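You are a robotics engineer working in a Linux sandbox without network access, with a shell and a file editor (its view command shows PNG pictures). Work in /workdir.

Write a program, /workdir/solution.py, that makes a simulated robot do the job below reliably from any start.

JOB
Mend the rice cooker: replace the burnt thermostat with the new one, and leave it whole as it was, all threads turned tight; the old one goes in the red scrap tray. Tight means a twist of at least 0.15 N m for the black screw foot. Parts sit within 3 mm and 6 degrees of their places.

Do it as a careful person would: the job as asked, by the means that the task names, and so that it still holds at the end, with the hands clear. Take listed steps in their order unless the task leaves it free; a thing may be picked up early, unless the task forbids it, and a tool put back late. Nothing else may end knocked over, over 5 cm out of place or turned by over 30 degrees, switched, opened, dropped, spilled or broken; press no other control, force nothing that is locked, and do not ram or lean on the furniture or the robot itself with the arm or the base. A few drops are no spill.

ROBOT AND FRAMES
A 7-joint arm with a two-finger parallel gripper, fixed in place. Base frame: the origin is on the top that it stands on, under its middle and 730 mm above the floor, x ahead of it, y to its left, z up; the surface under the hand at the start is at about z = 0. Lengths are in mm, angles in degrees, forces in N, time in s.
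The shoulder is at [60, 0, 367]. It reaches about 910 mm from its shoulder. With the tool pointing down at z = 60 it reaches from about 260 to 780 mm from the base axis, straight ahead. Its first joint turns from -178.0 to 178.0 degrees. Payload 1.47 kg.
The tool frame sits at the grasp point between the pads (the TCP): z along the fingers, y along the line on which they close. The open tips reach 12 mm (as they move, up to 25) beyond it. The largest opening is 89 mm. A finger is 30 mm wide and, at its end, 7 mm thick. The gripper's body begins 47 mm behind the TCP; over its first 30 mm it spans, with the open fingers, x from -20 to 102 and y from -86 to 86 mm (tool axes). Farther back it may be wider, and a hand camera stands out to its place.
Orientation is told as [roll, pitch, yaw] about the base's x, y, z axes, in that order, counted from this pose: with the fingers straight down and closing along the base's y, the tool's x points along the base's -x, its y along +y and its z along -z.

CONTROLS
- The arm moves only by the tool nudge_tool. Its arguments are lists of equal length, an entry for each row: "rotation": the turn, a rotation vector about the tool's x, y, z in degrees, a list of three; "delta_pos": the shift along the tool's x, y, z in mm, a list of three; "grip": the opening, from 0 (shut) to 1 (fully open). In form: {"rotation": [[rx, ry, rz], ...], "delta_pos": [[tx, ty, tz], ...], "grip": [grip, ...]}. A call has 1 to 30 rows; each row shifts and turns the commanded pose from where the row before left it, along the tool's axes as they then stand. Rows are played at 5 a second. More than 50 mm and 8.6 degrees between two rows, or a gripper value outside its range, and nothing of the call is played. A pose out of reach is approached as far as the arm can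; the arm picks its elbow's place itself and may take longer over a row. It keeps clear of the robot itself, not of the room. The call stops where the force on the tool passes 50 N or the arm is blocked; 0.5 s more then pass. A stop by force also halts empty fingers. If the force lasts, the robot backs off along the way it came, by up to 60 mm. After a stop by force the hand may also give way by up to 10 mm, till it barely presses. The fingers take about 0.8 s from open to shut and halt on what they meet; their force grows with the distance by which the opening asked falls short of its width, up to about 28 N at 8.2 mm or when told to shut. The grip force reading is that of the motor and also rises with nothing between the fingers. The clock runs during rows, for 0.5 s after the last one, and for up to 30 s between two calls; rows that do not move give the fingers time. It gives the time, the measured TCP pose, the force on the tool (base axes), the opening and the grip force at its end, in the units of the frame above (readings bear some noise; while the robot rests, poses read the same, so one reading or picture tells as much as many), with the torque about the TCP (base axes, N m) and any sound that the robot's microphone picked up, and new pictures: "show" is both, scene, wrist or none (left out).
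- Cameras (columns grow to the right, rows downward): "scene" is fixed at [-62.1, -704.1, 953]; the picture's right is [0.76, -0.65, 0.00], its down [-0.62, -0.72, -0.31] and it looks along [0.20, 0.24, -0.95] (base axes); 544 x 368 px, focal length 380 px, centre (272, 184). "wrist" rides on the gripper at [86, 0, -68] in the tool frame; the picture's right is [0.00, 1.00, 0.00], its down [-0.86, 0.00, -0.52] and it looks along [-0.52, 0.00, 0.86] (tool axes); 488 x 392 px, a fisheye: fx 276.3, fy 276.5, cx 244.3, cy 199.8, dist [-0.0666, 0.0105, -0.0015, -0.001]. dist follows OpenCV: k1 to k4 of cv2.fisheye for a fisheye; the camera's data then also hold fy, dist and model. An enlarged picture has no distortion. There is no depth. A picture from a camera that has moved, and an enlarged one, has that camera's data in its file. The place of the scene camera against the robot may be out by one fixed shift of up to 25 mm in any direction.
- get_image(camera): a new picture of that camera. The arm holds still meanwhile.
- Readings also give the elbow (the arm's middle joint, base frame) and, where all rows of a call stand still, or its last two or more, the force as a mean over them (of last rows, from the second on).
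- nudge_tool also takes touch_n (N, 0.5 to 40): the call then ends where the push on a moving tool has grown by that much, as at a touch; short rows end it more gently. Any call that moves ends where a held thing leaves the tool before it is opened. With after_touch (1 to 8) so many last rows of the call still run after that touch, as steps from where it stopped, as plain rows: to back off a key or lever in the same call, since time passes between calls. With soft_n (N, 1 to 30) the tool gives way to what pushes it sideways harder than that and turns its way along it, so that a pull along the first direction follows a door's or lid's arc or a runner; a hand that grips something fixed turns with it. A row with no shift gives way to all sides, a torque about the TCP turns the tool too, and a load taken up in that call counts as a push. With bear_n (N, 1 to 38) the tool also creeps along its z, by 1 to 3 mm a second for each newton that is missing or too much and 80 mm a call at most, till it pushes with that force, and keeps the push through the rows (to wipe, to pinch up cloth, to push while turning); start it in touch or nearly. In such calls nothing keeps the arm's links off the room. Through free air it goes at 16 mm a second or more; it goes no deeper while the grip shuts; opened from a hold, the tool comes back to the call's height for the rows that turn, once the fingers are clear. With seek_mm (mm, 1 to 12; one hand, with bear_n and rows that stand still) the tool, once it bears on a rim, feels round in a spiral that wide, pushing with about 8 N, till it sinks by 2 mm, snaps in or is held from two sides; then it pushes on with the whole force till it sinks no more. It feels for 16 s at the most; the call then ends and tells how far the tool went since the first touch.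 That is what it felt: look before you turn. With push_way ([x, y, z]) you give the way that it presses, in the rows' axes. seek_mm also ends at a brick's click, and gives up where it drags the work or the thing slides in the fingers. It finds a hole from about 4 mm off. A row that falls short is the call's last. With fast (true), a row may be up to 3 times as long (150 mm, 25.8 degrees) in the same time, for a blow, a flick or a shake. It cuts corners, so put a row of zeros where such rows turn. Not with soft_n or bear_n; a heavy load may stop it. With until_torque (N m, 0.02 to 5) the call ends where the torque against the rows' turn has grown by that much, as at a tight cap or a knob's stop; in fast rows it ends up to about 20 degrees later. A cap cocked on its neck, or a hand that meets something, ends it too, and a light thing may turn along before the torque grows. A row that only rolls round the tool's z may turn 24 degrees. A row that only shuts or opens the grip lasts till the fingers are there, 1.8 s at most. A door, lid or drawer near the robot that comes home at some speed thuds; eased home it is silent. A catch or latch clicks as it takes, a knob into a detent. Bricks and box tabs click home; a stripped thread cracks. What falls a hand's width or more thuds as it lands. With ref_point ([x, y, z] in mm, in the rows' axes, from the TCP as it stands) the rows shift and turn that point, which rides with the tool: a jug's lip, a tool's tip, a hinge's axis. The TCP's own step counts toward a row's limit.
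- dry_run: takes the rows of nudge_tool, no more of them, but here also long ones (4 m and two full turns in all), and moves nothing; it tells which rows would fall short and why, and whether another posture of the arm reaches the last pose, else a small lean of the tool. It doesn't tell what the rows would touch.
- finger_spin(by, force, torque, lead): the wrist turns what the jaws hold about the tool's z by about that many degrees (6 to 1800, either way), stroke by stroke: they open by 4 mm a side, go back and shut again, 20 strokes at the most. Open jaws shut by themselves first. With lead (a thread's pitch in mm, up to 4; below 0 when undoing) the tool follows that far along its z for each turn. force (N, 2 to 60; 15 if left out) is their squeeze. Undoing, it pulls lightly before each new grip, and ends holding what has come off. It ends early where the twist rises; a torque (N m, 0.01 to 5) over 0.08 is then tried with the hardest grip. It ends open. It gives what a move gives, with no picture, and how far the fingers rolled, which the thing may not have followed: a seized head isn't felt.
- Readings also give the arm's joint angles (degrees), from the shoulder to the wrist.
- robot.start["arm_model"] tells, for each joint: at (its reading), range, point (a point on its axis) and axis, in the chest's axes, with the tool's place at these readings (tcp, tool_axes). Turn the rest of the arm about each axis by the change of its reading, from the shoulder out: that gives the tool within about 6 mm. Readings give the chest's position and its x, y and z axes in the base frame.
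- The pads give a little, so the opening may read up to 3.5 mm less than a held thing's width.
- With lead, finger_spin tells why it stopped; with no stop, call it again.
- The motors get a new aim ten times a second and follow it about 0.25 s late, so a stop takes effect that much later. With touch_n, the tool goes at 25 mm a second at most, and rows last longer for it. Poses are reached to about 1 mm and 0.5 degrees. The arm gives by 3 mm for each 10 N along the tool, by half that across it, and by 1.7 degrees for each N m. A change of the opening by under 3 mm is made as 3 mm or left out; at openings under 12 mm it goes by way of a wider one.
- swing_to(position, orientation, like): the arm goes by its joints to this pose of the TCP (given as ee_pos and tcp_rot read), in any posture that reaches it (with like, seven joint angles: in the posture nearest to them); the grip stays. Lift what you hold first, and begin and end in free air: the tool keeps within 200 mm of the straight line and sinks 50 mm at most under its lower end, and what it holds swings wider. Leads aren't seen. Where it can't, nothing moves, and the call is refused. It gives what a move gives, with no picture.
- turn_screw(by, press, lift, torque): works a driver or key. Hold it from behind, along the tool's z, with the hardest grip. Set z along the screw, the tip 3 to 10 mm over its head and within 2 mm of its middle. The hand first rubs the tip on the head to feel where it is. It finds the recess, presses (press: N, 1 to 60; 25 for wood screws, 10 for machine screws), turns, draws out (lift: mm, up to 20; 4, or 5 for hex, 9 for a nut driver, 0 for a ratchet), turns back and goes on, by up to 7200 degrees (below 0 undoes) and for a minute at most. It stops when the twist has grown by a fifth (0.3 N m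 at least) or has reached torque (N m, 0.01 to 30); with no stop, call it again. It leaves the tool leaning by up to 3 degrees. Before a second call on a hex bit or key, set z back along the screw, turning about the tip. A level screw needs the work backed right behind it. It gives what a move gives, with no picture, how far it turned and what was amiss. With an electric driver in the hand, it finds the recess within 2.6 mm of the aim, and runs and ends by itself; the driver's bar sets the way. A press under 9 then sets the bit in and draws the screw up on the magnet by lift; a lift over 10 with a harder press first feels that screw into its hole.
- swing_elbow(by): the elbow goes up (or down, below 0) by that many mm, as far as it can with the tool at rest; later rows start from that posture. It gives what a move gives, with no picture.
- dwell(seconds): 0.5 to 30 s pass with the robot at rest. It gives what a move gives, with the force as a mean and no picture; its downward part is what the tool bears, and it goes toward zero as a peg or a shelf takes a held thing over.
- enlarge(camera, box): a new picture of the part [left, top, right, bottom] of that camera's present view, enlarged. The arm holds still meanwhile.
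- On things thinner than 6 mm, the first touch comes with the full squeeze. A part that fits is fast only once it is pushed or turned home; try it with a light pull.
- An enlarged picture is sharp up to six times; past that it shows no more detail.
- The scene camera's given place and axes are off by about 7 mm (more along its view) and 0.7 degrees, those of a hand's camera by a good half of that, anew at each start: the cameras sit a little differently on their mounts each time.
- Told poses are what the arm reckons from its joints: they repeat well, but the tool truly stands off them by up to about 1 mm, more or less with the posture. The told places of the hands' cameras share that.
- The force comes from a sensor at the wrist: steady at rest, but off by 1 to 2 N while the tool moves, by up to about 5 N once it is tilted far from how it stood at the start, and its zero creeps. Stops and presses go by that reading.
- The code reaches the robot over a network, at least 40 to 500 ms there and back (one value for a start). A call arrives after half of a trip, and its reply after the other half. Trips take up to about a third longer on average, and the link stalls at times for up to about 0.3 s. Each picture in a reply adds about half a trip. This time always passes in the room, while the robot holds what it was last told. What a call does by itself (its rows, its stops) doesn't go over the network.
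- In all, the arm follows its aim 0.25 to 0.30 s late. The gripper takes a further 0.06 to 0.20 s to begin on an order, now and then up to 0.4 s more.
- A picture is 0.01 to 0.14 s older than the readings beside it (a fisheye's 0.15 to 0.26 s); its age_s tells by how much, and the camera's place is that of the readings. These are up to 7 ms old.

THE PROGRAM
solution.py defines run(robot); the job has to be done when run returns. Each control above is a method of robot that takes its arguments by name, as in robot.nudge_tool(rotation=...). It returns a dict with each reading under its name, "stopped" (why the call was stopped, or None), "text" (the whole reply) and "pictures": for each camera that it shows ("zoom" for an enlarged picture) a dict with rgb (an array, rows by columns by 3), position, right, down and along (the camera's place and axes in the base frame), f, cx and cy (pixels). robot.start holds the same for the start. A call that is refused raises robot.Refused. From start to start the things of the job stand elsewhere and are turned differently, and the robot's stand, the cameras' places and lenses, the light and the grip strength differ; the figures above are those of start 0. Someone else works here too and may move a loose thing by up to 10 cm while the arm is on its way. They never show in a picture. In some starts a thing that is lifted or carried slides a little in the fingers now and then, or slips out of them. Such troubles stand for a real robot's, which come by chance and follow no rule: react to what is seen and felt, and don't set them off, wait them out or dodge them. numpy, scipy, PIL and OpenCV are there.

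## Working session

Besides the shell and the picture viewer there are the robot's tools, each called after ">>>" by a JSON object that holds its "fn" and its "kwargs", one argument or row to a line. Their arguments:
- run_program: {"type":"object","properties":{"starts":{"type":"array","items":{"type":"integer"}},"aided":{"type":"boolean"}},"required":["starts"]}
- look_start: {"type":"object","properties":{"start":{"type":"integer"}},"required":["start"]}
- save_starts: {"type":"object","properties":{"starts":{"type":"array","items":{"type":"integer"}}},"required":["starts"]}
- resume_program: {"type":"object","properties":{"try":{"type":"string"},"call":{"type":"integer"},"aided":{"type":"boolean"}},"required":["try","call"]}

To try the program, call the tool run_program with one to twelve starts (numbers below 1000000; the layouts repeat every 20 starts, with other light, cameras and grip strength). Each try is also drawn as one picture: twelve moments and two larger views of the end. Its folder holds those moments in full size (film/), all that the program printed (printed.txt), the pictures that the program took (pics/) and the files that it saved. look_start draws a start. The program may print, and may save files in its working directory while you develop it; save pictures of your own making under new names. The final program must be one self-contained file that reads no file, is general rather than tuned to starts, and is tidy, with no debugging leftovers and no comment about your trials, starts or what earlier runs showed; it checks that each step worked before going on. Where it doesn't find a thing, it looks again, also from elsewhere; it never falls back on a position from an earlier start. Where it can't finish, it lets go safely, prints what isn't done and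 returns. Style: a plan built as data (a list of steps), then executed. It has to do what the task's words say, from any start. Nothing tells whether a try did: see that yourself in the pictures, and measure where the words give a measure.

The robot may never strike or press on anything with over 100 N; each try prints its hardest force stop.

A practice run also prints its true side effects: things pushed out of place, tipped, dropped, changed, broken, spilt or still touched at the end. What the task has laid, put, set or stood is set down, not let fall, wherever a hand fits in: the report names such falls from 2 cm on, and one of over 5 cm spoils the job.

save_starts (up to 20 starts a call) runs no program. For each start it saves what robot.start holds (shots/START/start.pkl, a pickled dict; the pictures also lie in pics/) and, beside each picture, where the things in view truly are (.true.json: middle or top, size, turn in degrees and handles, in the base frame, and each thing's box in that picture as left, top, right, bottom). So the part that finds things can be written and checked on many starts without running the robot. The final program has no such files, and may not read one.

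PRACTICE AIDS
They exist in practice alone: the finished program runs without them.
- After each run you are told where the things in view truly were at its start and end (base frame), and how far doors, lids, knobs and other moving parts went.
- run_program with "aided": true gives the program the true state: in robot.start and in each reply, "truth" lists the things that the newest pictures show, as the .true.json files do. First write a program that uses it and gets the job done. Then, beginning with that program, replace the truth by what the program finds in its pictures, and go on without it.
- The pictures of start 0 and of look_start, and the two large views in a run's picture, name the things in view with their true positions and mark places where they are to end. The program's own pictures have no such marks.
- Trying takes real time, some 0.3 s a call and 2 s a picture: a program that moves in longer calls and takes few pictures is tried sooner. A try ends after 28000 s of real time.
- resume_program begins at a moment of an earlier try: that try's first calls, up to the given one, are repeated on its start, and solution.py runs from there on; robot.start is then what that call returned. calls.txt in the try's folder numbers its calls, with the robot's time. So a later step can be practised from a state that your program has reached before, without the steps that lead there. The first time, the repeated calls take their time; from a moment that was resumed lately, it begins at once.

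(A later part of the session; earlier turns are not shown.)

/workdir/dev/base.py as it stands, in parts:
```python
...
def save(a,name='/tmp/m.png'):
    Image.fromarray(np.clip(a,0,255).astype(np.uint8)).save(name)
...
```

View /workdir/runs/042_start243/film.png

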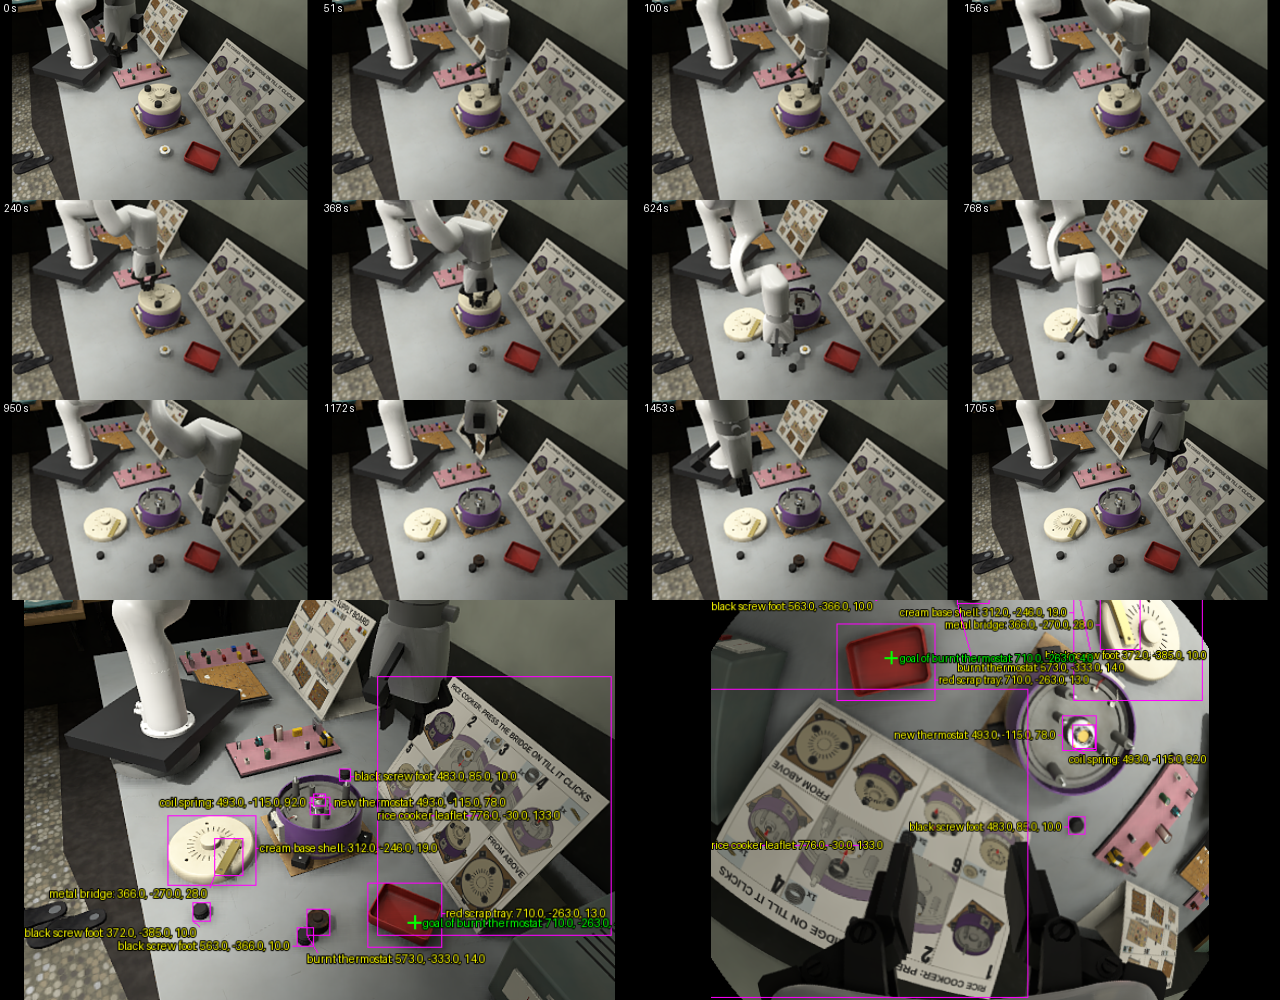

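```bash
cd /workdir && ls runs/042_start243 runs/042_start243/film; ls runs/042_start243/pics | grep png | tr '\n' ' '; cat dev/mont.py; head -5 runs/042_start243/calls.txt
```

```text
runs/042_start243:
calls.txt
film
film.png
pics
printed.txt
solution.py

runs/042_start243/film:
00_0s.png
01_51s.png
02_100s.png
03_156s.png
04_240s.png
05_368s.png
06_624s.png
07_768s.png
08_950s.png
09_1172s.png
10_1453s.png
11_1705s.png
000_scene.png 000_wrist.png 002_wrist.png 003_zoom.png 006_wrist.png 007_zoom.png 010_wrist.png 011_zoom.png 013_zoom.png 016_zoom.png 018_zoom.png 025_wrist.png 026_zoom.png 028_wrist.png 029_zoom.png 032_zoom.png 033_zoom.png 1000_zoom.png 1002_wrist.png 1003_zoom.png 1004_zoom.png 1005_zoom.png 1008_wrist.png 1009_zoom.png 1010_zoom.png 1011_zoom.png 1013_wrist.png 1014_zoom.png 1015_zoom.png 1016_zoom.png 1018_wrist.png 1019_zoom.png 1020_zoom.png 1021_zoom.png 1023_wrist.png 1024_zoom.png 1025_zoom.png 1026_zoom.png 1028_wrist.png 1029_zoom.png 1030_zoom.png 1031_zoom.png 1033_wrist.png 1034_zoom.png 1036_zoom.png 1037_zoom.png 113_zoom.png 123_zoom.png 124_zoom.png 189_zoom.png 198_zoom.png 199_zoom.png 267_zoom.png 276_zoom.png 277_zoom.png 288_zoom.png 297_zoom.png 298_zoom.png 314_zoom.png 315_zoom.png 319_zoom.png 321_zoom.png 325_wrist.png 326_zoom.png 327_zoom.png 328_zoom.png 330_wrist.png 331_zoom.png 332_zoom.png 333_zoom.png 336_wrist.png 337_zoom.png 339_zoom.png 340_zoom.png 342_wrist.png 343_zoom.png 344_zoom.png 345_zoom.png 347_wrist.png 348_zoom.png 349_zoom.png 350_zoom.png 352_wrist.png 353_zoom.png 354_zoom.png 355_zoom.png 358_wrist.png 359_zoom.png 360_zoom.png 361_zoom.png 363_zoom.png 364_zoom.png 374_zoom.png 383_zoom.png 384_zoom.png 392_zoom.png 393_zoom.png 404_zoom.png 405_zoom.png 407_zoom.png 408_zoom.png 412_zoom.png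 421_zoom.png 422_zoom.png 430_zoom.png 431_zoom.png 433_zoom.png 434_zoom.png 438_zoom.png 448_zoom.png 449_zoom.png 459_zoom.png 460_zoom.png 470_zoom.png 481_zoom.png 491_zoom.png 492_wrist.png 493_zoom.png 494_zoom.png 495_zoom.png 498_wrist.png 499_zoom.png 500_zoom.png 501_zoom.png 503_wrist.png 504_zoom.png 505_zoom.png 506_zoom.png 510_wrist.png 511_zoom.png 512_zoom.png 513_zoom.png 515_wrist.png 516_zoom.png 517_zoom.png 518_zoom.png 520_wrist.png 521_zoom.png 522_zoom.png 523_zoom.png 525_wrist.png 526_zoom.png 527_zoom.png 528_zoom.png 530_wrist.png 531_zoom.png 533_zoom.png 534_zoom.png 536_wrist.png 537_zoom.png 538_zoom.png 539_zoom.png 541_wrist.png 542_zoom.png 543_zoom.png 544_zoom.png 548_wrist.png 549_zoom.png 550_zoom.png 551_zoom.png 553_wrist.png 554_zoom.png 555_zoom.png 556_zoom.png 559_wrist.png 560_zoom.png 561_zoom.png 562_zoom.png 564_wrist.png 565_zoom.png 566_zoom.png 567_zoom.png 569_wrist.png 570_zoom.png 571_zoom.png 572_zoom.png 574_wrist.png 575_zoom.png 576_zoom.png 577_zoom.png 579_wrist.png 580_zoom.png 581_zoom.png 582_zoom.png 590_zoom.png 591_wrist.png 592_zoom.png 593_zoom.png 594_zoom.png 597_wrist.png 598_zoom.png 599_zoom.png 600_zoom.png 602_wrist.png 603_zoom.png 604_zoom.png 605_zoom.png 608_wrist.png 609_zoom.png 610_zoom.png 611_zoom.png 613_wrist.png 614_zoom.png 615_zoom.png 616_zoom.png 618_wrist.png 620_zoom.png 621_zoom.png 622_zoom.png 624_wrist.png 625_zoom.png 626_zoom.png 627_zoom.png 629_wrist.png 630_zoom.png 631_zoom.png 632_zoom.png 635_wrist.png 636_zoom.png 637_zoom.png 638_zoom.png 640_wrist.png 641_zoom.png 642_zoom.png 643_zoom.png 645_wrist.png 646_zoom.png 647_zoom.png 648_zoom.png 650_wrist.png 652_zoom.png 653_zoom.png 654_zoom.png 656_wrist.png 657_zoom.png 658_zoom.png 659_zoom.png 661_wrist.png 662_zoom.png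 663_zoom.png 664_zoom.png 666_wrist.png 667_zoom.png 668_zoom.png 669_zoom.png 671_wrist.png 672_zoom.png 673_zoom.png 674_zoom.png 676_wrist.png 677_zoom.png 678_zoom.png 679_zoom.png 687_zoom.png 688_wrist.png 689_zoom.png 690_zoom.png 691_zoom.png 694_wrist.png 695_zoom.png 696_zoom.png 697_zoom.png 699_wrist.png 700_zoom.png 701_zoom.png 702_zoom.png 705_wrist.png 706_zoom.png 707_zoom.png 708_zoom.png 710_wrist.png 711_zoom.png 712_zoom.png 713_zoom.png 715_wrist.png 716_zoom.png 717_zoom.png 718_zoom.png 721_wrist.png 722_zoom.png 723_zoom.png 724_zoom.png 727_wrist.png 728_zoom.png 729_zoom.png 730_zoom.png 732_wrist.png 733_zoom.png 734_zoom.png 735_zoom.png 737_wrist.png 738_zoom.png 739_zoom.png 740_zoom.png 742_wrist.png 743_zoom.png 744_zoom.png 745_zoom.png 747_wrist.png 748_zoom.png 749_zoom.png 750_zoom.png 752_wrist.png 753_zoom.png 754_zoom.png 755_zoom.png 758_wrist.png 759_zoom.png 760_zoom.png 761_zoom.png 763_wrist.png 764_zoom.png 765_zoom.png 766_zoom.png 768_wrist.png 769_zoom.png 770_zoom.png 771_zoom.png 773_wrist.png 774_zoom.png 775_zoom.png 776_zoom.png 783_zoom.png 784_wrist.png 785_zoom.png 786_zoom.png 787_zoom.png 790_wrist.png 791_zoom.png 792_zoom.png 793_zoom.png 795_wrist.png 796_zoom.png 797_zoom.png 798_zoom.png 802_wrist.png 803_zoom.png 804_zoom.png 805_zoom.png 807_wrist.png 808_zoom.png 809_zoom.png 810_zoom.png 812_wrist.png 813_zoom.png 814_zoom.png 815_zoom.png 817_wrist.png 818_zoom.png 819_zoom.png 820_zoom.png 822_wrist.png 823_zoom.png 824_zoom.png 825_zoom.png 827_wrist.png 828_zoom.png 829_zoom.png 833_zoom.png 834_wrist.png 835_zoom.png 836_zoom.png 837_zoom.png 840_wrist.png 841_zoom.png 842_zoom.png 843_zoom.png 846_wrist.png 847_zoom.png 848_zoom.png 849_zoom.png 851_wrist.png 852_zoom.png 853_zoom.png 854_zoom.png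 856_wrist.png 857_zoom.png 858_zoom.png 859_zoom.png 862_wrist.png 863_zoom.png 864_zoom.png 865_zoom.png 867_wrist.png 868_zoom.png 869_zoom.png 870_zoom.png 872_wrist.png 873_zoom.png 874_zoom.png 875_zoom.png 877_wrist.png 878_zoom.png 879_zoom.png 880_zoom.png 882_wrist.png 883_zoom.png 884_zoom.png 885_zoom.png 888_wrist.png 889_zoom.png 890_zoom.png 891_zoom.png 893_wrist.png 894_zoom.png 895_zoom.png 896_zoom.png 898_wrist.png 899_zoom.png 900_zoom.png 901_zoom.png 903_wrist.png 904_zoom.png 905_zoom.png 906_zoom.png 908_wrist.png 909_zoom.png 910_zoom.png 911_zoom.png 914_wrist.png 915_zoom.png 916_zoom.png 917_zoom.png 919_wrist.png 920_zoom.png 921_zoom.png 922_zoom.png 929_zoom.png 930_wrist.png 931_zoom.png 932_zoom.png 933_zoom.png 939_wrist.png 940_zoom.png 941_zoom.png 942_zoom.png 944_wrist.png 945_zoom.png 949_zoom.png 950_wrist.png 951_zoom.png 952_zoom.png 953_zoom.png 956_wrist.png 957_zoom.png 958_zoom.png 959_zoom.png 961_wrist.png 962_zoom.png 963_zoom.png 964_zoom.png 966_wrist.png 967_zoom.png 968_zoom.png 969_zoom.png 971_wrist.png 972_zoom.png 973_zoom.png 974_zoom.png 976_wrist.png 977_zoom.png 978_zoom.png 979_zoom.png 981_wrist.png 982_zoom.png 983_zoom.png 984_zoom.png 986_wrist.png 987_zoom.png 989_zoom.png 990_zoom.png 992_wrist.png 993_zoom.png 994_zoom.png 995_zoom.png 997_wrist.png 998_zoom.png 999_zoom.png import sys
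from PIL import Image, ImageDraw
cols=int(sys.argv[1]); fs=sys.argv[2:]
ims=[Image.open(f).convert('RGB') for f in fs]
w=max(i.size[0] for i in ims); h=max(i.size[1] for i in ims)
M=Image.new('RGB',(w*cols,h*((len(ims)+cols-1)//cols)))
d=ImageDraw.Draw(M)
for i,im in enumerate(ims):
    M.paste(im,((i%cols)*w,(i//cols)*h)); d.text(((i%cols)*w+3,(i//cols)*h+3),fs[i].split('/')[-1],fill=(255,255,0))
M.save('/tmp/m.png')
1 2.8 s nudge_tool
2 3.0 s get_image
3 3.5 s enlarge
4 8.4 s nudge_tool
5 8.7 s get_image
```

```bash
cd /workdir/runs/042_start243/pics && python - <<'E'
from PIL import Image, ImageDraw
import glob,re
def mont(ns,out,cols=6,s=250):
    fs=[f for n in ns for f in glob.glob(f'{n:03d}_*.png')]
    M=Image.new('RGB',(s*cols,s*((len(fs)+cols-1)//cols))); d=ImageDraw.Draw(M)
    for i,f in enumerate(fs):
        im=Image.open(f).convert('RGB'); im.thumbnail((s,s)); M.paste(im,((i%cols)*s,(i//cols)*s)); d.text(((i%cols)*s+3,(i//cols)*s+3),f,fill=(255,255,0))
    M.save(out)
mont(range(288,365),'/tmp/m1.png')
mont(range(365,496),'/tmp/m2.png')
E
sed -n 295,470p ../calls.txt | tr '\n' ';' | sed 's/nudge_tool/n/g'
```

```text
295 566.5 s get_image;296 568.9 s enlarge;297 569.8 s enlarge;298 570.7 s enlarge;299 575.5 s n;300 575.8 s get_image;301 578.1 s enlarge;302 579.0 s enlarge;303 580.0 s enlarge;304 585.0 s n;305 585.2 s get_image;306 587.5 s enlarge;307 588.4 s enlarge;308 589.3 s enlarge;309 592.4 s n;310 592.8 s get_image;311 595.3 s enlarge;312 596.1 s enlarge;313 597.0 s enlarge;314 602.6 s n;315 602.8 s enlarge;316 603.3 s enlarge;317 605.1 s n;318 607.3 s n;319 609.2 s n;320 610.8 s n;321 612.2 s n;322 613.8 s n;323 615.0 s n;324 616.8 s n;325 618.6 s n;326 618.9 s enlarge;327 620.3 s n;328 622.5 s n;329 624.2 s n;330 625.5 s n;331 626.8 s n;332 628.6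 s n;333 630.8 s n;334 631.1 s enlarge;335 631.5 s enlarge;336 633.2 s n;337 635.5 s n;338 637.4 s n;339 638.8 s n;340 640.4 s n;341 641.6 s n;342 644.3 s n;343 644.6 s enlarge;344 645.2 s enlarge;345 647.6 s n;346 649.5 s n;347 650.7 s n;348 653.1 s n;349 654.9 s n;350 656.3 s n;351 657.7 s n;352 659.3 s n;353 661.7 s n;354 662.0 s enlarge;355 662.6 s enlarge;356 666.1 s n;357 666.4 s enlarge;358 666.8 s enlarge;359 668.8 s n;360 670.6 s n;361 672.5 s n;362 672.8 s enlarge;363 674.5 s n;364 676.4 s n;365 678.3 s n;366 680.1 s n;367 681.5 s n;368 683.2 s n;369 685.1 s n;370 686.7 s n;371 687.0 s enlarge;372 687.5 s enlarge;373 689.5 s n;374 692.3 s n;375 693.6 s n;376 695.0 s n;377 696.4 s n;378 698.0 s n;379 698.3 s enlarge;380 698.8 s enlarge;381 700.4 s n;382 700.8 s enlarge;383 701.3 s enlarge;384 703.1 s n;385 705.1 s n;386 706.9 s n;387 707.3 s enlarge;388 708.9 s n;389 710.9 s n;390 712.7 s n;391 714.6 s n;392 716.1 s n;393 717.6 s n;394 719.3 s n;395 721.1 s n;396 722.5 s n;397 722.8 s enlarge;398 723.3 s enlarge;399 725.3 s n;400 727.1 s n;401 728.9 s n;402 731.4 s n;403 732.9 s n;404 734.1 s n;405 735.3 s n;406 736.8 s n;407 737.2 s enlarge;408 737.6 s enlarge;409 738.8 s n;410 740.0 s n;411 741.0 s n;412 742.0 s n;413 743.2 s n;414 744.3 s n;415 745.6 s n;416 748.2 s n;417 750.0 s n;418 750.3 s enlarge;419 751.9 s n;420 754.0 s n;421 755.8 s n;422 757.6 s n;423 759.4 s n;424 760.8 s n;425 763.2 s n;426 766.2 s n;427 768.0 s n;428 768.4 s enlarge;429 769.8 s n;430 772.8 s n;431 774.6 s n;432 775.9 s n;433 777.1 s n;434 779.1 s n;435 780.8 s n;436 784.4 s n;437 786.2 s n;438 786.5 s enlarge;439 787.5 s get_image;440 788.5 s enlarge;441 789.4 s enlarge;442 790.2 s enlarge;443 793.0 s n;444 795.4 s n;445 795.6 s get_image;446 797.8 s enlarge;447 798.6 s enlarge;448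 799.5 s enlarge;449 804.2 s n;450 804.5 s get_image;451 807.0 s enlarge;452 807.9 s enlarge;453 808.8 s enlarge;454 816.2 s n;455 817.4 s n;456 817.7 s get_image;457 820.3 s enlarge;458 821.2 s enlarge;459 822.1 s enlarge;460 824.7 s n;461 825.0 s get_image;462 827.5 s enlarge;463 828.3 s enlarge;464 829.2 s enlarge;465 834.0 s n;466 834.2 s get_image;467 836.8 s enlarge;468 837.7 s enlarge;469 838.6 s enlarge;470 843.4 s n;
```

View /tmp/m1.png

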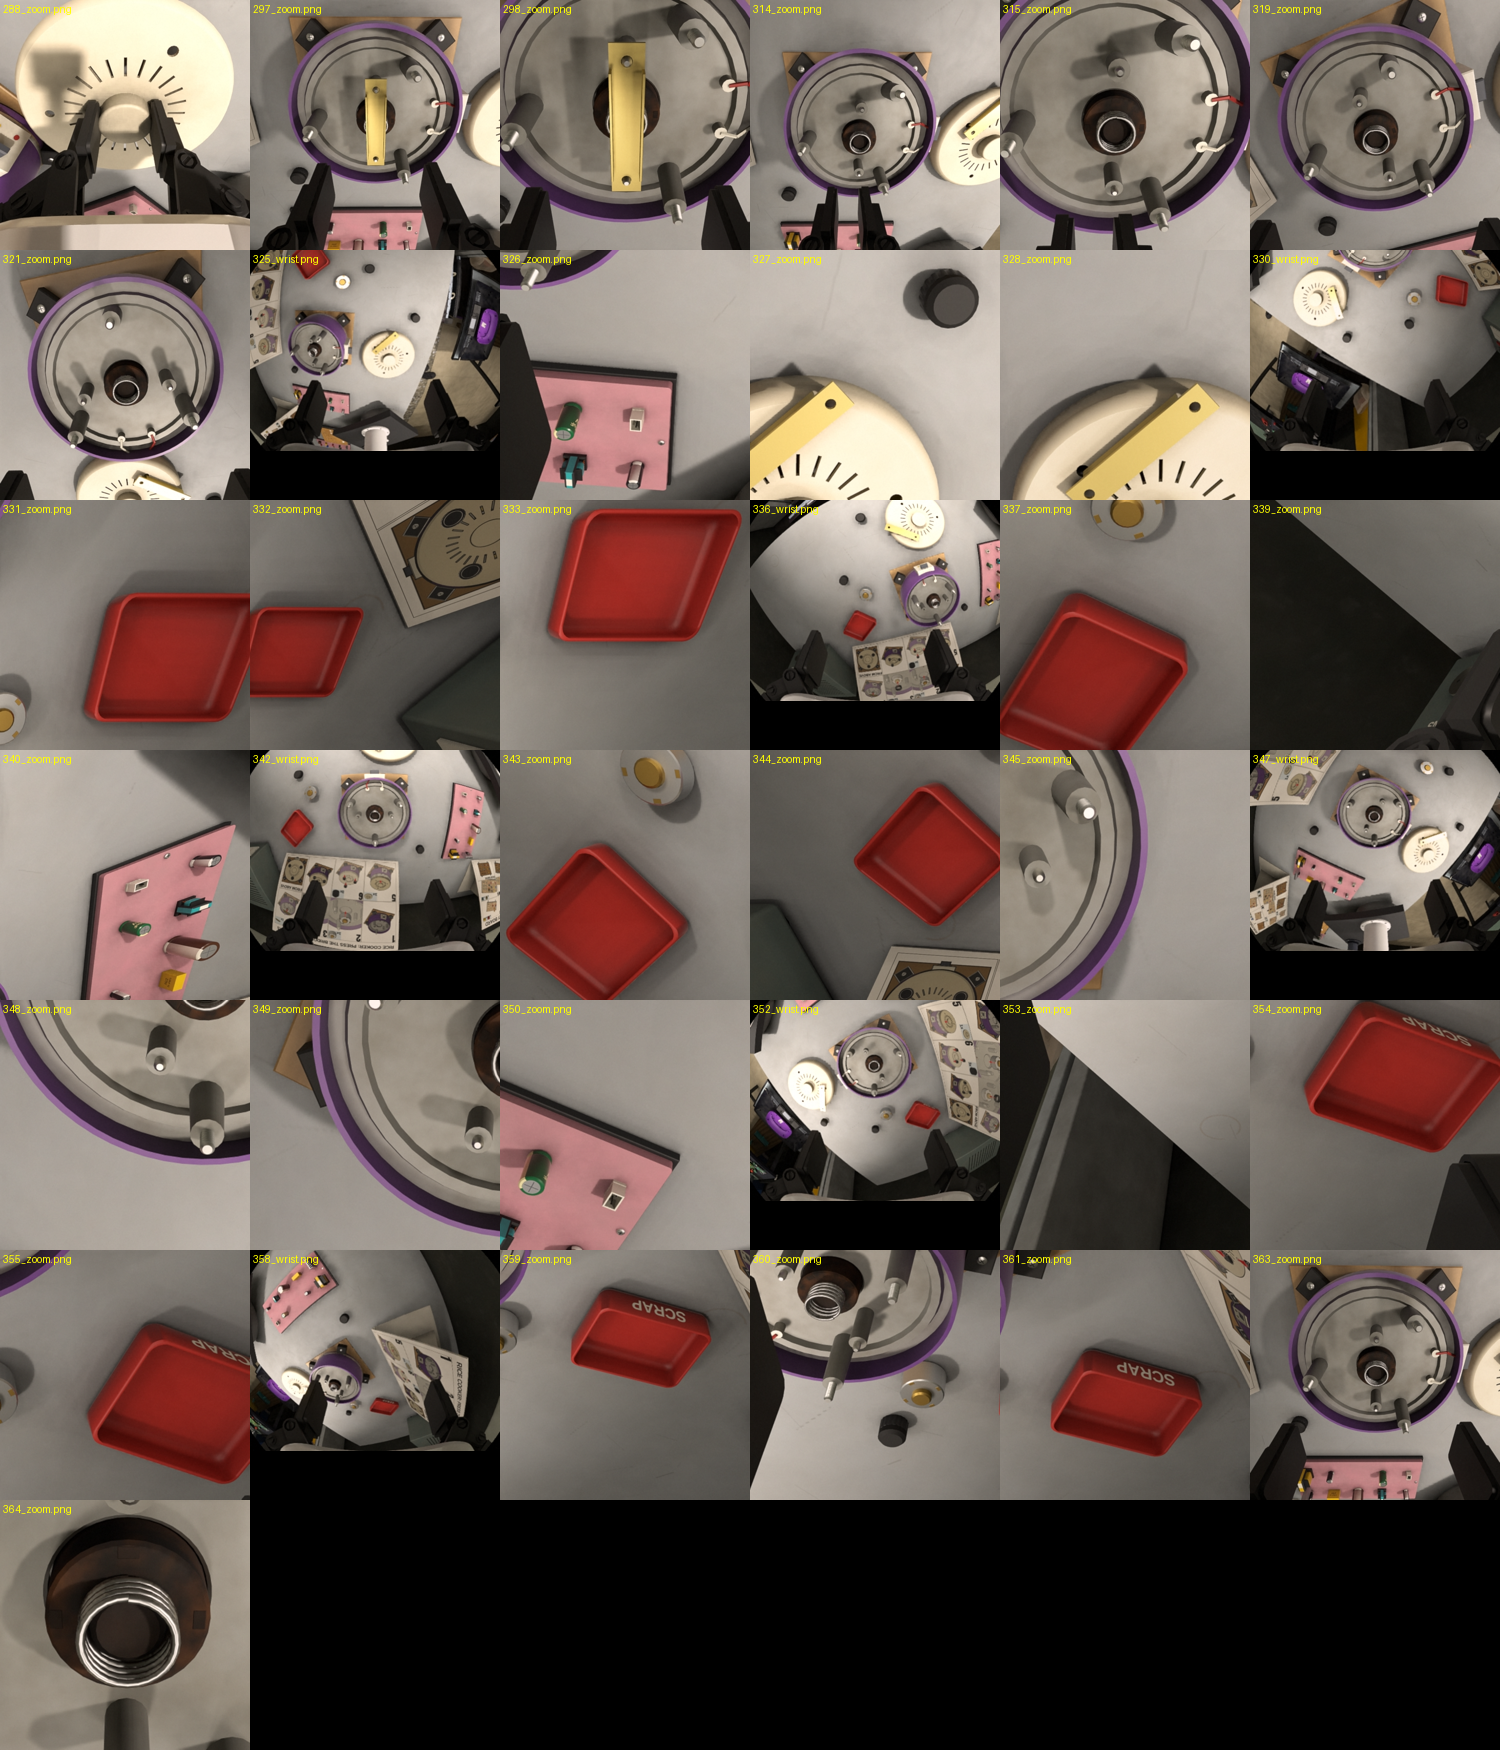

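View /tmp/m2.png

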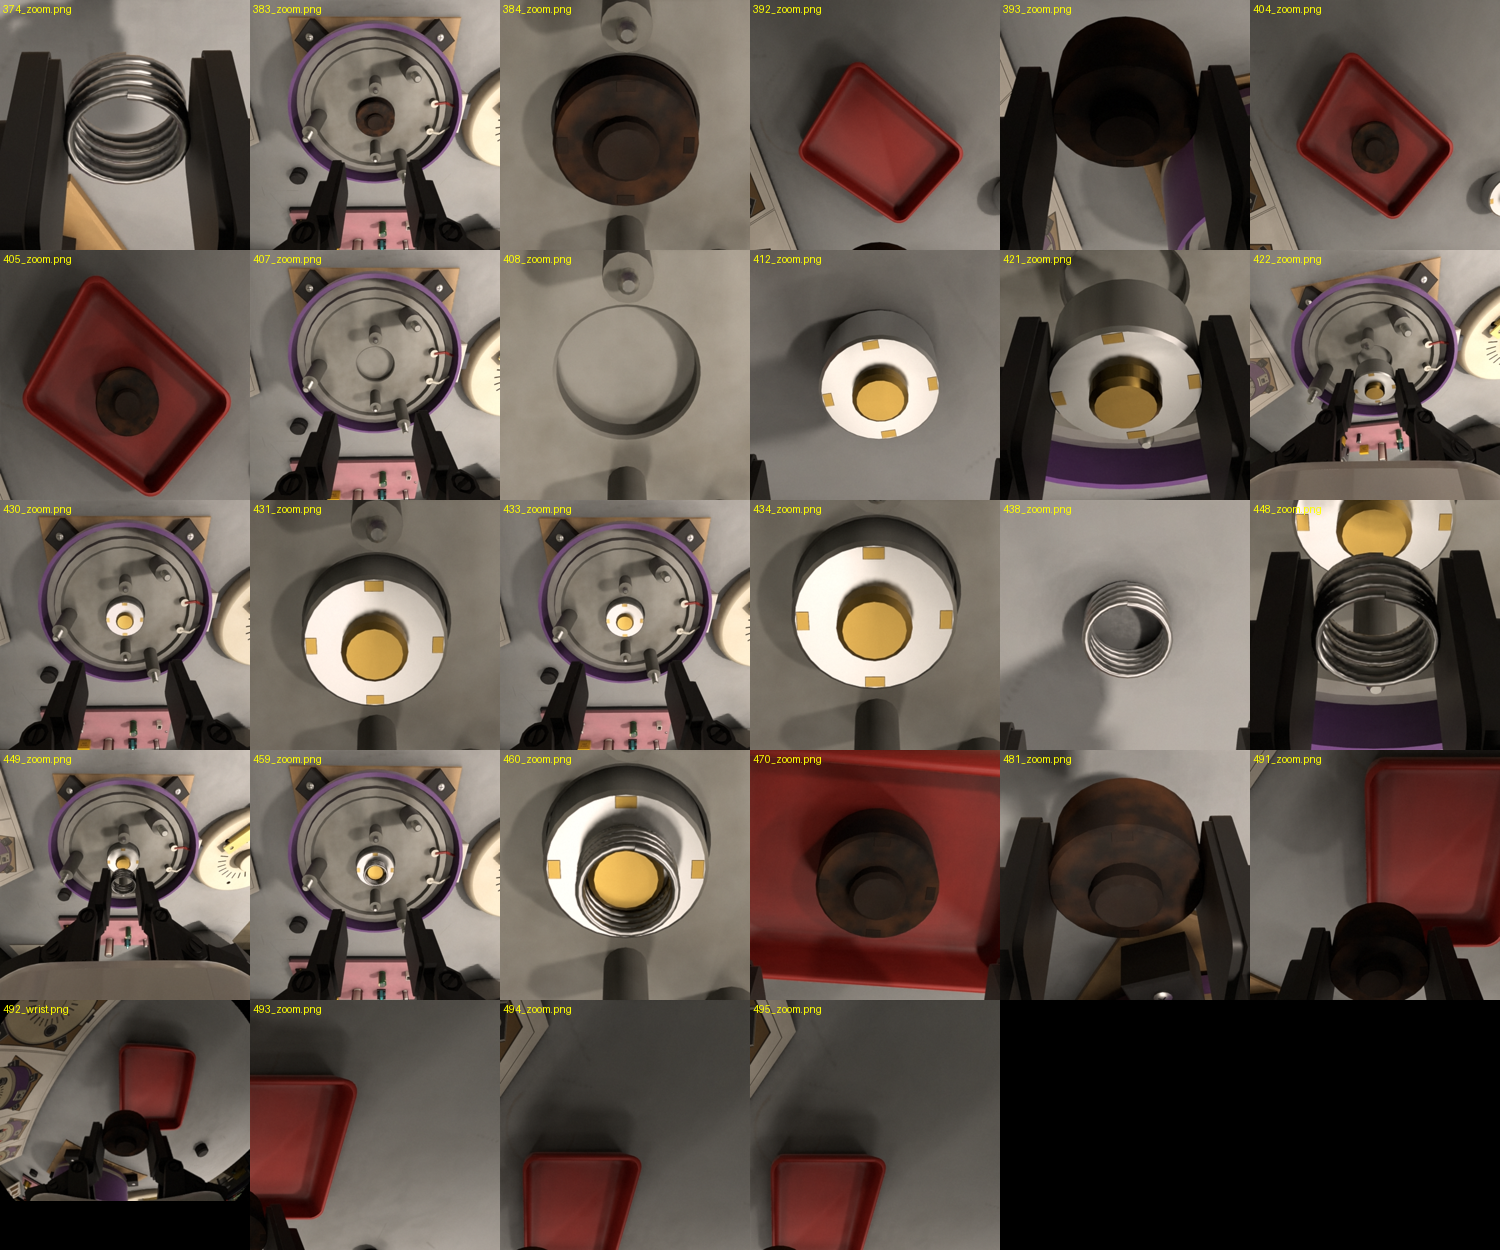

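```bash
cd /workdir && cat src/25_shapes.py
```

```text
# ---------------------------------------------------------------- the parts

# How far a part may be from a guess: three shifts and three turns.
SLIDING = np.array([3, 3, 0, 0, 0, 4])
LOOSE = np.array([1.5, 1.5, 3, 3, 3, 3])
NESTED = np.array([0.9, 0.9, 1.5, 1.5, 1.5, 3])
ON_THREAD = np.array([0.4, 0.4, 3, 0, 0, 0])
SLANTING = np.array([3, 3, 6, 12, 12, 5])
IN_FINGERS = np.array([0.6, 0.6, 2, 0.7, 1.5, 2])

STUDS = [STUD_CIRCLE * heading(k)[:2] for k in (0, 120, 240)]
CLAMPS = [(x, y) for x in (-72, 72) for y in (-69, 69)]

# Upright columns (x, y, radius, top) that cover the cooker in its cradle, and what rises from its shell and its plate.
CRADLE = ([(0, 0, 88, 112), (0, 0, 75, 131), (-76, 0, 34, 80)]
          + [(x, y, 21, CLAMP_TOP) for x, y in CLAMPS]
          + [(x, y, 14, 6) for x in (-91, 91) for y in np.linspace(-82, 82, 9)]
          + [(x, y, 14, 6) for x in np.linspace(-68, 68, 7) for y in (-82, 82)])
ON_SHELL = [(0, 0, 21, 126)] + [(x, y, 14, 131) for x, y in STUDS]
ON_PLATE = ([(x, y, radius, top) for x, y in STUDS for radius, top in ((7.5, 109), (4, 122))]
            + [(0, y, radius, top) for y in (-36, 36) for radius, top in ((5.8, 99), (3, 107))]
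            + [(*90 * heading(k)[:2], 7, 89) for k in range(0, 360, 5)])
STACK = [(0, 0, 20, 86), (0, 0, 12, 97)]

SLOTS = [oblong(34, 48, -1, 1, 23, 1, yaw, spacing=4.5) for yaw in range(0, 360, 15)]
KNOB = (0, 0, 20.5, 23, 37)
FEET = [(x, y, 13.2, 22, 39) for x, y in STUDS]
VENTS = Shape(SLOTS, drums=[KNOB] + [(x, y, 15.5, 22, 48) for x, y in STUDS])
CLOSED_SHELL = Shape(SLOTS + [ring(13.4, z, 1, stud, 24) for stud in STUDS for z in (23.3, 38.8)], drums=[KNOB] + FEET)
STUD_TIP = Shape([ring(2.2, 10, count=24)], flanks=[(3, 1, 9, 0)])
OPEN_COOKER = Shape([ring(86.1, -1, count=60), ring(83, -1, count=60)] + [ring(7, 20.2, 0, stud, 20) for stud in STUDS],
                    drums=[(x, y, 3, 20, 33) for x, y in STUDS])


@dataclass(frozen=True, eq=False)
class Kind:
    """A sort of part in one way of resting. Its frame is level and lies under its middle, on what bears it."""
    shape: Shape
    radius: float
    height: float
    period: float = 0           # the turn after which it looks the same; 0 for a round one
    redness: tuple = (-9, 9)    # bounds on how much redder than the table it is ...
    patches: tuple = ((0, 0, 0),)   # ... at these points
    width: float = 0            # across the fingers
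    opening: float = 0
    grip_height: float = 0      # of the TCP
    entry: float = 0            # how far over its seat it first meets the cooker
    stop: float = 0             # how far over its seat it comes to rest before it is turned or pressed home
    window: float = 180         # how far from the bridge's line the hand may face inside the cooker
    share: float = 0.5          # of its edges that a picture has to bear out
    doubt: float = 0            # how much better than the upright shape a picture has to bear this one out
    righting: float = 0         # if it is overturned: the hand's tilt at which it is let go to tip it up ...
    handle: float = 0           # ... and how far from its middle it is gripped for that
    nudge: float = 0            # if it stands on edge: how far a finger has to push it toward +y to fall upright

    @property
    def yaws(self):
        """The turns at which it has to be looked for."""
        step = math.degrees(2.5 / min(self.radius, 50))
        return np.arange(0, self.period or step, step)


FOOT = Kind(Shape([ring(13.4, 0.4, 1), ring(13.4, 15.8), ring(10.5, 19)],
                  drums=[(0, 0, 13.2, 0, 15.8), (0, 0, 10.3, 0, 19)], flanks=[(13.4, 0, 16, 1)]),
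            radius=14, height=19, width=27.5, opening=38, grip_height=27.5, entry=11, stop=6, share=0.66)
SHELL = Kind(Shape(SLOTS + [ring(3.75, 23, 0, stud, 20) for stud in STUDS], drums=[KNOB]),
             radius=87, height=37, period=120, width=39.5, opening=56, grip_height=49, entry=13, share=0.6)
BRIDGE = Kind(Shape([oblong(-46, 46, -9, 9, 2), ring(3, 2, 0, (36, 0), 12), ring(3, 2, 0, (-36, 0), 12)]
                    + [line((-32 * k, -y * k, 9), (32 * k, -y * k, 9), y < 9) for y in (7.7, 9) for k in (-1, 1)],
                    boxes=[((-32, -9, 0), (32, -7.7, 9)), ((-32, 7.7, 0), (32, 9, 9))]),
              radius=47, height=9, period=180, patches=((-20, 0, 2), (0, 0, 2), (20, 0, 2)),
              redness=(0.3, 9), width=18.2, opening=32, grip_height=26, entry=8, stop=1, share=0.62)
SPRING = Kind(Shape([ring(11.6, 0.5), ring(10.4, 10.9)] + [ring(11.8, z) for z in (2.5, 4.3, 6.1, 7.9, 10.6)],
                    drums=[(0, 0, 11.4, 0, 10.2)], flanks=[(11.8, 1, 10.5, 0)]),
              radius=12.5, height=12, width=25, opening=38, grip_height=26.5, entry=6, window=21, share=0.55)
TABS = [oblong(15.5, 19, -2.5, 2.5, 22, 0, yaw, spacing=1.7) for yaw in range(0, 360, 90)]
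NUB = [ring(9, 22, count=24), ring(7.5, 27, count=24)]
THERMOSTAT = Kind(Shape([ring(20, 20.8), ring(19, 22)] + NUB + TABS,
                        drums=[(0, 0, 19.8, 0, 20.8), (0, 0, 8.8, 22, 25.5)], flanks=[(20, 6, 21, 0)]),
                  radius=20, height=27, period=90, patches=tuple(at(13 * heading(k), 22) for k in range(0, 360, 30)),
                  redness=(-9, 0.2), width=39.8, opening=51, grip_height=34, entry=7, window=21)
BURNT_THERMOSTAT = replace(THERMOSTAT, redness=(0.2, 9))
TRAY = Kind(Shape([line(a, b) for x, y, z in ((55, 42.5, 24), (55, 42.5, 1)) for a, b in
                   (((-45, -y, z), (45, -y, z)), ((-45, y, z), (45, y, z)),
                    ((-x, -32, z), (-x, 32, z)), ((x, -32, z), (x, 32, z)))],
                  boxes=[((-54.5, -42, 0), (54.5, 42, 23.5))]),
            radius=66, height=25, period=180, redness=(0.45, 9),
            patches=tuple((x, y, 20) for x in (-45, 0, 45) for y in (-32, 32)), share=0.4)


def overturned(kind, shape, **changes):
    redness = kind.redness if kind is BRIDGE else (-9, 9)
    return replace(kind, shape=shape, **{"redness": redness, "doubt": 0.1, **changes})


def lying(kind, shape, middle, **changes):
    """A round part on its side, with its top toward +x; `middle` is the height of its widest stretch."""
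    return overturned(kind, shape.tipped("y", 90, (-middle, 0, kind.width / 2)), height=kind.width, period=360,
                      radius=math.hypot(kind.radius, middle), righting=55, **changes)


def inverted(kind, shape, period=0, righting=55, handle=0):
    shape = shape.tipped("y", 180, (0, 0, kind.height))
    return overturned(kind, shape, period=period, righting=righting, handle=handle)


FALLEN_FOOT = Shape([ring(13.4, 0), ring(13.4, 15.8), ring(10.5, 19), ring(4.2, 0, -1, count=24)],
                    drums=FOOT.shape.drums, flanks=FOOT.shape.flanks)
FALLEN_THERMOSTAT = Shape([ring(18.8, 0), ring(20, 1.2), ring(20, 20.8)] + NUB,
                          drums=[(0, 0, 18.6, 0, 22), (0, 0, 19.8, 1.2, 20.8), (0, 0, 7.3, 22, 27)],
                          flanks=[(20, 1, 21, 0)])
FALLEN_BRIDGE = Shape([oblong(-46, 46, -9, 9, 0), ring(3, 0, 0, (36, 0), 12), ring(3, 0, 0, (-36, 0), 12)]
                      + [line((-32, y, 9), (32, y, 9)) for y in (-9, 9)]
                      + [line((x, y, 2), (x, y, 9)) for x in (-32, 32) for y in (-9, 9)]
                      + [line((x, y, 2), (1.44 * x, y, 2)) for x in (-32, 32) for y in (-9, 9)],
                      boxes=[((-46, -8.9, 0), (46, 8.9, 2)), *BRIDGE.shape.boxes])
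OVERTURNED = {
    FOOT: [lying(FOOT, FALLEN_FOOT, 8), inverted(FOOT, FALLEN_FOOT)],
    SPRING: [lying(SPRING, SPRING.shape, 6, doubt=0.04, share=0.62)],
    BRIDGE: [inverted(BRIDGE, FALLEN_BRIDGE, period=180, righting=78, handle=24),
             overturned(BRIDGE, FALLEN_BRIDGE.tipped("x", 90, (0, 4.5, 9)), height=18, period=360, width=9,
                        grip_height=37, nudge=24)],
    THERMOSTAT: [lying(THERMOSTAT, FALLEN_THERMOSTAT, 11, share=0.53), inverted(THERMOSTAT, FALLEN_THERMOSTAT)]}
OVERTURNED[BURNT_THERMOSTAT] = OVERTURNED[THERMOSTAT]


class Part:
    """A thing, how and where it was last seen, and where it sits in the cooker's frame."""

    def __init__(self, kind, seat=None):
        self.sort, self.kind, self.seat = kind, kind, seat
        self.pose = None

    @property
    def kinds(self):
        """The ways in which it can rest."""
        return [self.sort, *OVERTURNED.get(self.sort, ())]

    @property
    def on_bench(self):
        return self.pose is not None and self.pose.place[2] < 30

    def columns(self):
        """Upright columns (x, y, radius, top) that cover it."""
        if self.kind is TRAY:
            rows = [(x, y, 2, 25) for x, y in oblong(-53.5, 53.5, -41, 41, 0, spacing=5)[:, :2]]
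        elif self.sort is BRIDGE:
            rows = [(x, 0, 10, 9) for x in range(-40, 41, 10)]
        elif self.kind is SHELL:
            rows = [(0, 0, 87, 23), (0, 0, 20, 37)]
        else:
            rows = [(0, 0, self.kind.radius, self.kind.height)]
        return [(*self.pose.carry([x, y, 0])[:2], radius, self.pose.place[2] + top) for x, y, radius, top in rows]


def hole_contrast(pose, view):
    """How much darker than their surroundings a picture is where a loose shell's three holes should be."""
    tones = [sample(view.tone, view.project(pose.carry([at(stud, 23), *ring(6.5, 23, 0, stud, 8)[:, :3]]))).mean(-1)
             for stud in STUDS]
    return sum(max(0, tone[1:].min() - tone[0]) for tone in tones)


def right_way_round(cooker, views):
    """The shell looks the same three ways round; the cradle's four black clamps tell how the inside lies."""
    tops = np.vstack([ring(9, CLAMP_TOP - SHELL_SEAT, 0, clamp, 8)[:, :3] for clamp in CLAMPS])
    return min((cooker.turned(yaw) for yaw in (0, 120, 240)),
               key=lambda pose: sum(sample(view.tone, view.project(pose.carry(tops))).mean() for view in views))


def best_fit(kind, guess, spread, view):
    """The level pose near the guess that a picture best bears out, and the share of edges that it does."""
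    def refine(start):
        return fit(kind.shape, start, [view], SLIDING * [1, 1, 1, 1, 1, kind.period > 0], (2, 1, 0.6))

    starts = search(kind.shape, view, plane(guess.place, spread, 1.5, guess.place[2]), guess.yaw + kind.yaws)
    pose, share = best_of(map(refine, starts), (guess, 0))
    if kind is SPRING:      # along the line of sight, one coil passes for the next
        sight_line = at(view.place - pose.place, 0) / max(1.0, apart(view.place, pose.place))
        pose, share = best_of(refine(pose.moved(k * sight_line)) for k in np.linspace(-6, 6, 17))
    if kind is SHELL:
        phases = [pose.turned(yaw) for yaw in range(0, 120, 15)]
        pose, share = refine(max(phases, key=lambda phase: hole_contrast(phase, view)))
    return upright(pose.place, pose.place[2], guess.yaw + wrap(pose.yaw - guess.yaw, kind.period or 1)), share
```

```bash
cd /workdir && cat src/20_fit.py; cat dev/resume.py; cat runs/042_start243/pics/361_zoom.json | head -c 900
```

```text
# ---------------------------------------------------------------- fitting shapes to pictures


class Pose:
    """A place with axes."""

    def __init__(self, place, axes=np.eye(3)):
        self.place, self.axes = np.array(place, float), axes

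    def __matmul__(self, other):
        return Pose(self.carry(other.place), self.axes @ other.axes)

    def carry(self, points):
        return self.place + np.asarray(points, float) @ self.axes.T

    def inverse(self):
        return Pose(-self.place @ self.axes, self.axes.T)

    def moved(self, by):
        return Pose(self.place + by, self.axes)

    def turned(self, yaw):
        return Pose(self.place, self.axes @ turn("z", yaw))

    @property
    def yaw(self):
        return math.degrees(math.atan2(self.axes[1, 0], self.axes[0, 0]))

    @property
    def lean(self):
        return math.degrees(math.acos(min(1.0, self.axes[2, 2])))


def upright(xy, z, yaw=0.0):
    return Pose(at(xy, z), turn("z", yaw))


def ring(radius, z, sign=0, centre=(0, 0), count=40):
    """Edge rows (point, direction, sign); sign 1 says that the inside is the darker."""
    angle = np.arange(count) * 2 * math.pi / count
    cos, sin, one = np.cos(angle), np.sin(angle), np.ones(count)
    x, y = centre[0] + radius * cos, centre[1] + radius * sin
    return np.column_stack([x, y, z * one, -sin, cos, 0 * one, sign * one])


def line(start, end, sign=0, spacing=3.0):
    start, end = np.array(start, float), np.array(end, float)
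    run, length = end - start, np.linalg.norm(end - start)
    count = max(1, round(length / spacing))
    return np.array([[*(start + (k + 0.5) / count * run), *run / length, sign] for k in range(count)])


def oblong(x0, x1, y0, y1, z, sign=0, yaw=0.0, spacing=3.0):
    points = np.array([[x0, y0, z], [x1, y0, z], [x1, y1, z], [x0, y1, z]]) @ turn("z", yaw).T
    return np.vstack([line(points[k - 1], points[k], sign, spacing) for k in range(4)])


class Shape:
    """A part's edges, with the upright drums (x, y, radius, low, high) and boxes that can hide them."""

    def __init__(self, edges, drums=(), boxes=(), flanks=(), frame=Pose((0, 0, 0))):
        self.edges, self.drums, self.boxes, self.flanks, self.frame = np.vstack(edges), drums, boxes, flanks, frame

    def tipped(self, axis, degrees, underside):
        """The same shape tipped about an axis, with the middle of its underside at that place."""
        return Shape([self.edges], self.drums, self.boxes, self.flanks, Pose(underside, turn(axis, degrees)))

    def seen_from(self, eye):
        rows, eye = [self.edges], self.frame.inverse().carry(eye)
        for radius, low, high, sign in self.flanks:
            if math.hypot(*eye[:2]) > 1.5 * radius:
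                toward = math.degrees(math.atan2(eye[1], eye[0]))
                aside = math.degrees(math.acos(radius / math.hypot(*eye[:2])))
                left, right = radius * heading(toward - aside), radius * heading(toward + aside)
                rows += [line(at(left, high), at(left, low), sign), line(at(right, low), at(right, high), sign)]
        rows = np.vstack(rows)
        ray = eye - rows[:, :3]
        ray /= np.linalg.norm(ray, axis=1, keepdims=True)
        probe = rows[:, None, :3] + ray[:, None] * np.geomspace(1, 40, 14)[:, None]
        hidden = np.zeros(probe.shape[:2], bool)
        for x, y, radius, low, high in self.drums:
            hidden |= (distances(probe, (x, y)) < radius) & (low < probe[..., 2]) & (probe[..., 2] < high)
        for low, high in self.boxes:
            hidden |= np.all((probe > low) & (probe < high), axis=-1)
        rows = rows[~hidden.any(1)]
        return np.column_stack([self.frame.carry(rows[:, :3]), rows[:, 3:6] @ self.frame.axes.T, rows[:, 6]])


def trace(rows, pose, view):
    """Where edges fall in a picture, and their normals there (toward the brighter side)."""
    uv = view.project(pose.carry(rows[:, :3]))
    along = view.project(pose.carry(rows[:, :3] + 0.1 * rows[:, 3:6])) - uv
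    along /= np.linalg.norm(along, axis=1, keepdims=True) + 1e-9
    return uv, np.column_stack([-along[:, 1], along[:, 0]])


def nearest_edges(shape, pose, view, reach):
    """Matches the shape's edges with the picture's, up to `reach` mm away."""
    rows = shape.seen_from(pose.inverse().carry(view.place))
    uv, normal = trace(rows, pose, view)
    span = max(2.5, reach * view.pixels_per_mm(pose.place))
    offsets = np.arange(-math.ceil(span) - 1, math.ceil(span) + 1.1, 0.5)
    across = uv[:, None] + offsets[:, None] * normal[:, None]
    keep = view.sees(across).all(1)
    rows, uv, normal, across = rows[keep], uv[keep], normal[keep], across[keep]
    if not len(rows):
        return rows[:, :3], uv, normal, np.zeros(0)
    side = 1.5 * normal[:, None, ::-1] * [1, -1]
    profile = sum(sample(view.tone, across + k * side) for k in (-1, 0, 1)) / 3
    slope = profile[:, 2:] - profile[:, :-2]
    steep = np.sqrt((slope ** 2).mean(-1)) * (rows[:, 6:7] * slope.sum(-1) >= 0)
    crest = (steep[:, 1:-1] >= steep[:, :-2]) & (steep[:, 1:-1] > steep[:, 2:])
    merit = crest * np.sqrt(steep[:, 1:-1]) * np.exp(-(offsets[2:-2] / span) ** 2)
    best, each = merit.argmax(1), np.arange(len(rows))
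    before, top, after = (steep[each, best + k] for k in range(3))
    offset = offsets[best + 2] + np.clip(0.25 * (after - before) / (2 * top - before - after + 1e-6), -0.5, 0.5)
    weight = crest[each, best] * top ** 2 / (top ** 2 + view.grain ** 2)
    return rows[:, :3], uv + offset[:, None] * normal, normal, weight


def fit(shape, pose, views, freedom, reaches=(3, 2, 1, 0.6), frame=np.eye(3)):
    """Refines a pose; `freedom` is the likely error of its shift and turn along the frame's axes.

    Returns the pose and the share of its edges that the pictures bear out.
    """
    freedom = np.array(freedom, float)
    free = freedom > 0

    def apply(x):
        change = np.zeros(6)
        change[free] = x * freedom[free]
        turned = Rotation.from_rotvec(frame @ change[3:], degrees=True).as_matrix()
        return Pose(pose.place + frame @ change[:3], turned @ pose.axes)

    def gaps(x):
        trial = apply(x)
        return np.concatenate([((view.project(trial.carry(points)) - found) * normal).sum(1) / view.slack(trial.place)
                               for view, (points, found, normal, _) in zip(views, matches)])

    x = np.zeros(free.sum())
    for reach in reaches:
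        matches = [nearest_edges(shape, apply(x), view, reach) for view in views]
        weights = np.concatenate([match[3] for match in matches])
        if len(weights) < 12:
            return pose, 0.0
        for width in (3 * reach, 2 * reach, 1.5 * reach, 1.5 * reach):
            gap = gaps(x)
            slopes = np.column_stack([(gaps(x + step) - gap) / 0.01 for step in 0.01 * np.eye(len(x))])
            trust = 0.5 * weights / (1 + (gap / max(1.0, width)) ** 2) ** 2
            x -= np.linalg.solve(slopes.T @ (trust[:, None] * slopes) + np.eye(len(x)), slopes.T @ (trust * gap) + x)
    share = float(np.mean(weights * (np.abs(gaps(x)) < 1.3)))
    return apply(x), share


def best_of(fits, default=None):
    """Of several (pose, share), the one that is best borne out."""
    return max(fits, key=lambda result: result[1], default=default)


def search(shape, view, grid, yaws, likely=1.0, spacing=2):
    """The three upright poses on a level grid at which the picture's edges run most like the shape's."""
    step = grid[1, 0, 0] - grid[0, 0, 0]
    allowed = view.inside(view.project(grid), -60) & (likely > 0)
    if not allowed.any():
        return []
    blur = max(1.0, 0.55 * step * view.pixels_per_mm(grid[allowed].mean(0)))
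    down, right = np.gradient(cv2.GaussianBlur(np.sqrt(view.rgb + 4), (0, 0), blur) * blur, axis=(0, 1))
    xx, yy, xy = (right * right).mean(-1), (down * down).mean(-1), (right * down).mean(-1)
    field = np.dstack([xx - yy, 2 * xy]) / (xx + yy + 0.012)[..., None] * (view.blind == 0)[..., None]
    field = np.pad(field[1:-1, 1:-1], ((1, 1), (1, 1), (0, 0))).astype(np.float32)
    scores = np.zeros((len(yaws),) + grid.shape[:2])
    side = max(1, round(70 / step))
    for i, j in itertools.product(range(0, grid.shape[0], side), range(0, grid.shape[1], side)):
        tile = slice(i, i + side), slice(j, j + side)
        places = grid[tile][allowed[tile]]
        for score, yaw in zip(scores, yaws if len(places) else ()):
            pose = Pose(places.mean(0), turn("z", yaw))
            rows = shape.seen_from(pose.inverse().carry(view.place))
            rows = rows[::math.ceil(len(rows) / 110)]
            nx, ny = trace(rows, pose, view)[1].T
            found = sample(field, view.project(places[:, None] + rows[:, :3] @ pose.axes.T))
            score[tile][allowed[tile]] = (found[..., 0] * (nx * nx - ny * ny) + found[..., 1] * 2 * nx * ny).mean(1)
    found = peaks(scores.max(0) * likely, 3, spacing)
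    return [Pose(grid[i, j], turn("z", yaws[scores[:, i, j].argmax()])) for i, j in found]


def calibrate(shape, poses, views):
    """From the poses that the shell seemed to have in several views: the camera's mount, the shell's one pose, and
    how far the views still disagree. A roll of the camera looks just like a turn of the shell, so it stays as told.
    """
    points = shape.edges[::9, :3]
    seemed = [view.project(pose.carry(points)) for pose, view in zip(poses, views)]

    def unpack(x):
        return np.append(x[:5], 0), upright(x[5:7], SHELL_SEAT, x[7])

    def gaps(x):
        mount, pose = unpack(x)
        for view in views:
            view.remount(mount)
        return np.concatenate([(view.project(pose.carry(points)) - uv).ravel() / view.pixels_per_mm(pose.place)
                               for view, uv in zip(views, seemed)])

    solved = least_squares(gaps, [0] * 5 + [*poses[0].place[:2], poses[0].yaw])
    return *unpack(solved.x), np.abs(solved.fun).max()
"""resume.py RUN STATE_INDEX BODY_FILE: builds solution.py with a restored job; BODY defines body(job, robot)."""
import sys,pickle,base64,zlib,subprocess
run,k,body=sys.argv[1],int(sys.argv[2]),sys.argv[3]
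S=pickle.load(open(f'/workdir/runs/{run}/states.pkl','rb'))
print([(i,s['n'],s['step'][1]) for i,s in enumerate(S)])
blob=base64.b64encode(zlib.compress(pickle.dumps(S[k]))).decode()
open('/tmp/extra.py','w').write(f'''
import base64,zlib
_ST=_pk.loads(zlib.decompress(base64.b64decode("{blob}")))
{open(body).read()}
def run(robot):
    try:
        job=_restore(robot,_ST)
        body(job,job.robot)
    except Exception:
        print(_tb.format_exc()[-900:])
    _pk.dump(_FITS, open("fits.pkl", "wb"))
''')
subprocess.run(['/workdir/dev/build.sh','dev/debug.py','/tmp/extra.py'])
{"position": [537.5, 218.9, 397.8], "right": [0.9655, 0.2606, -0.0005], "down": [0.2231, -0.8255, 0.5185], "along": [0.1347, -0.5008, -0.855], "f": 1337.5, "cx": 151.2, "cy": -246.5, "age_s": 0.193}
```

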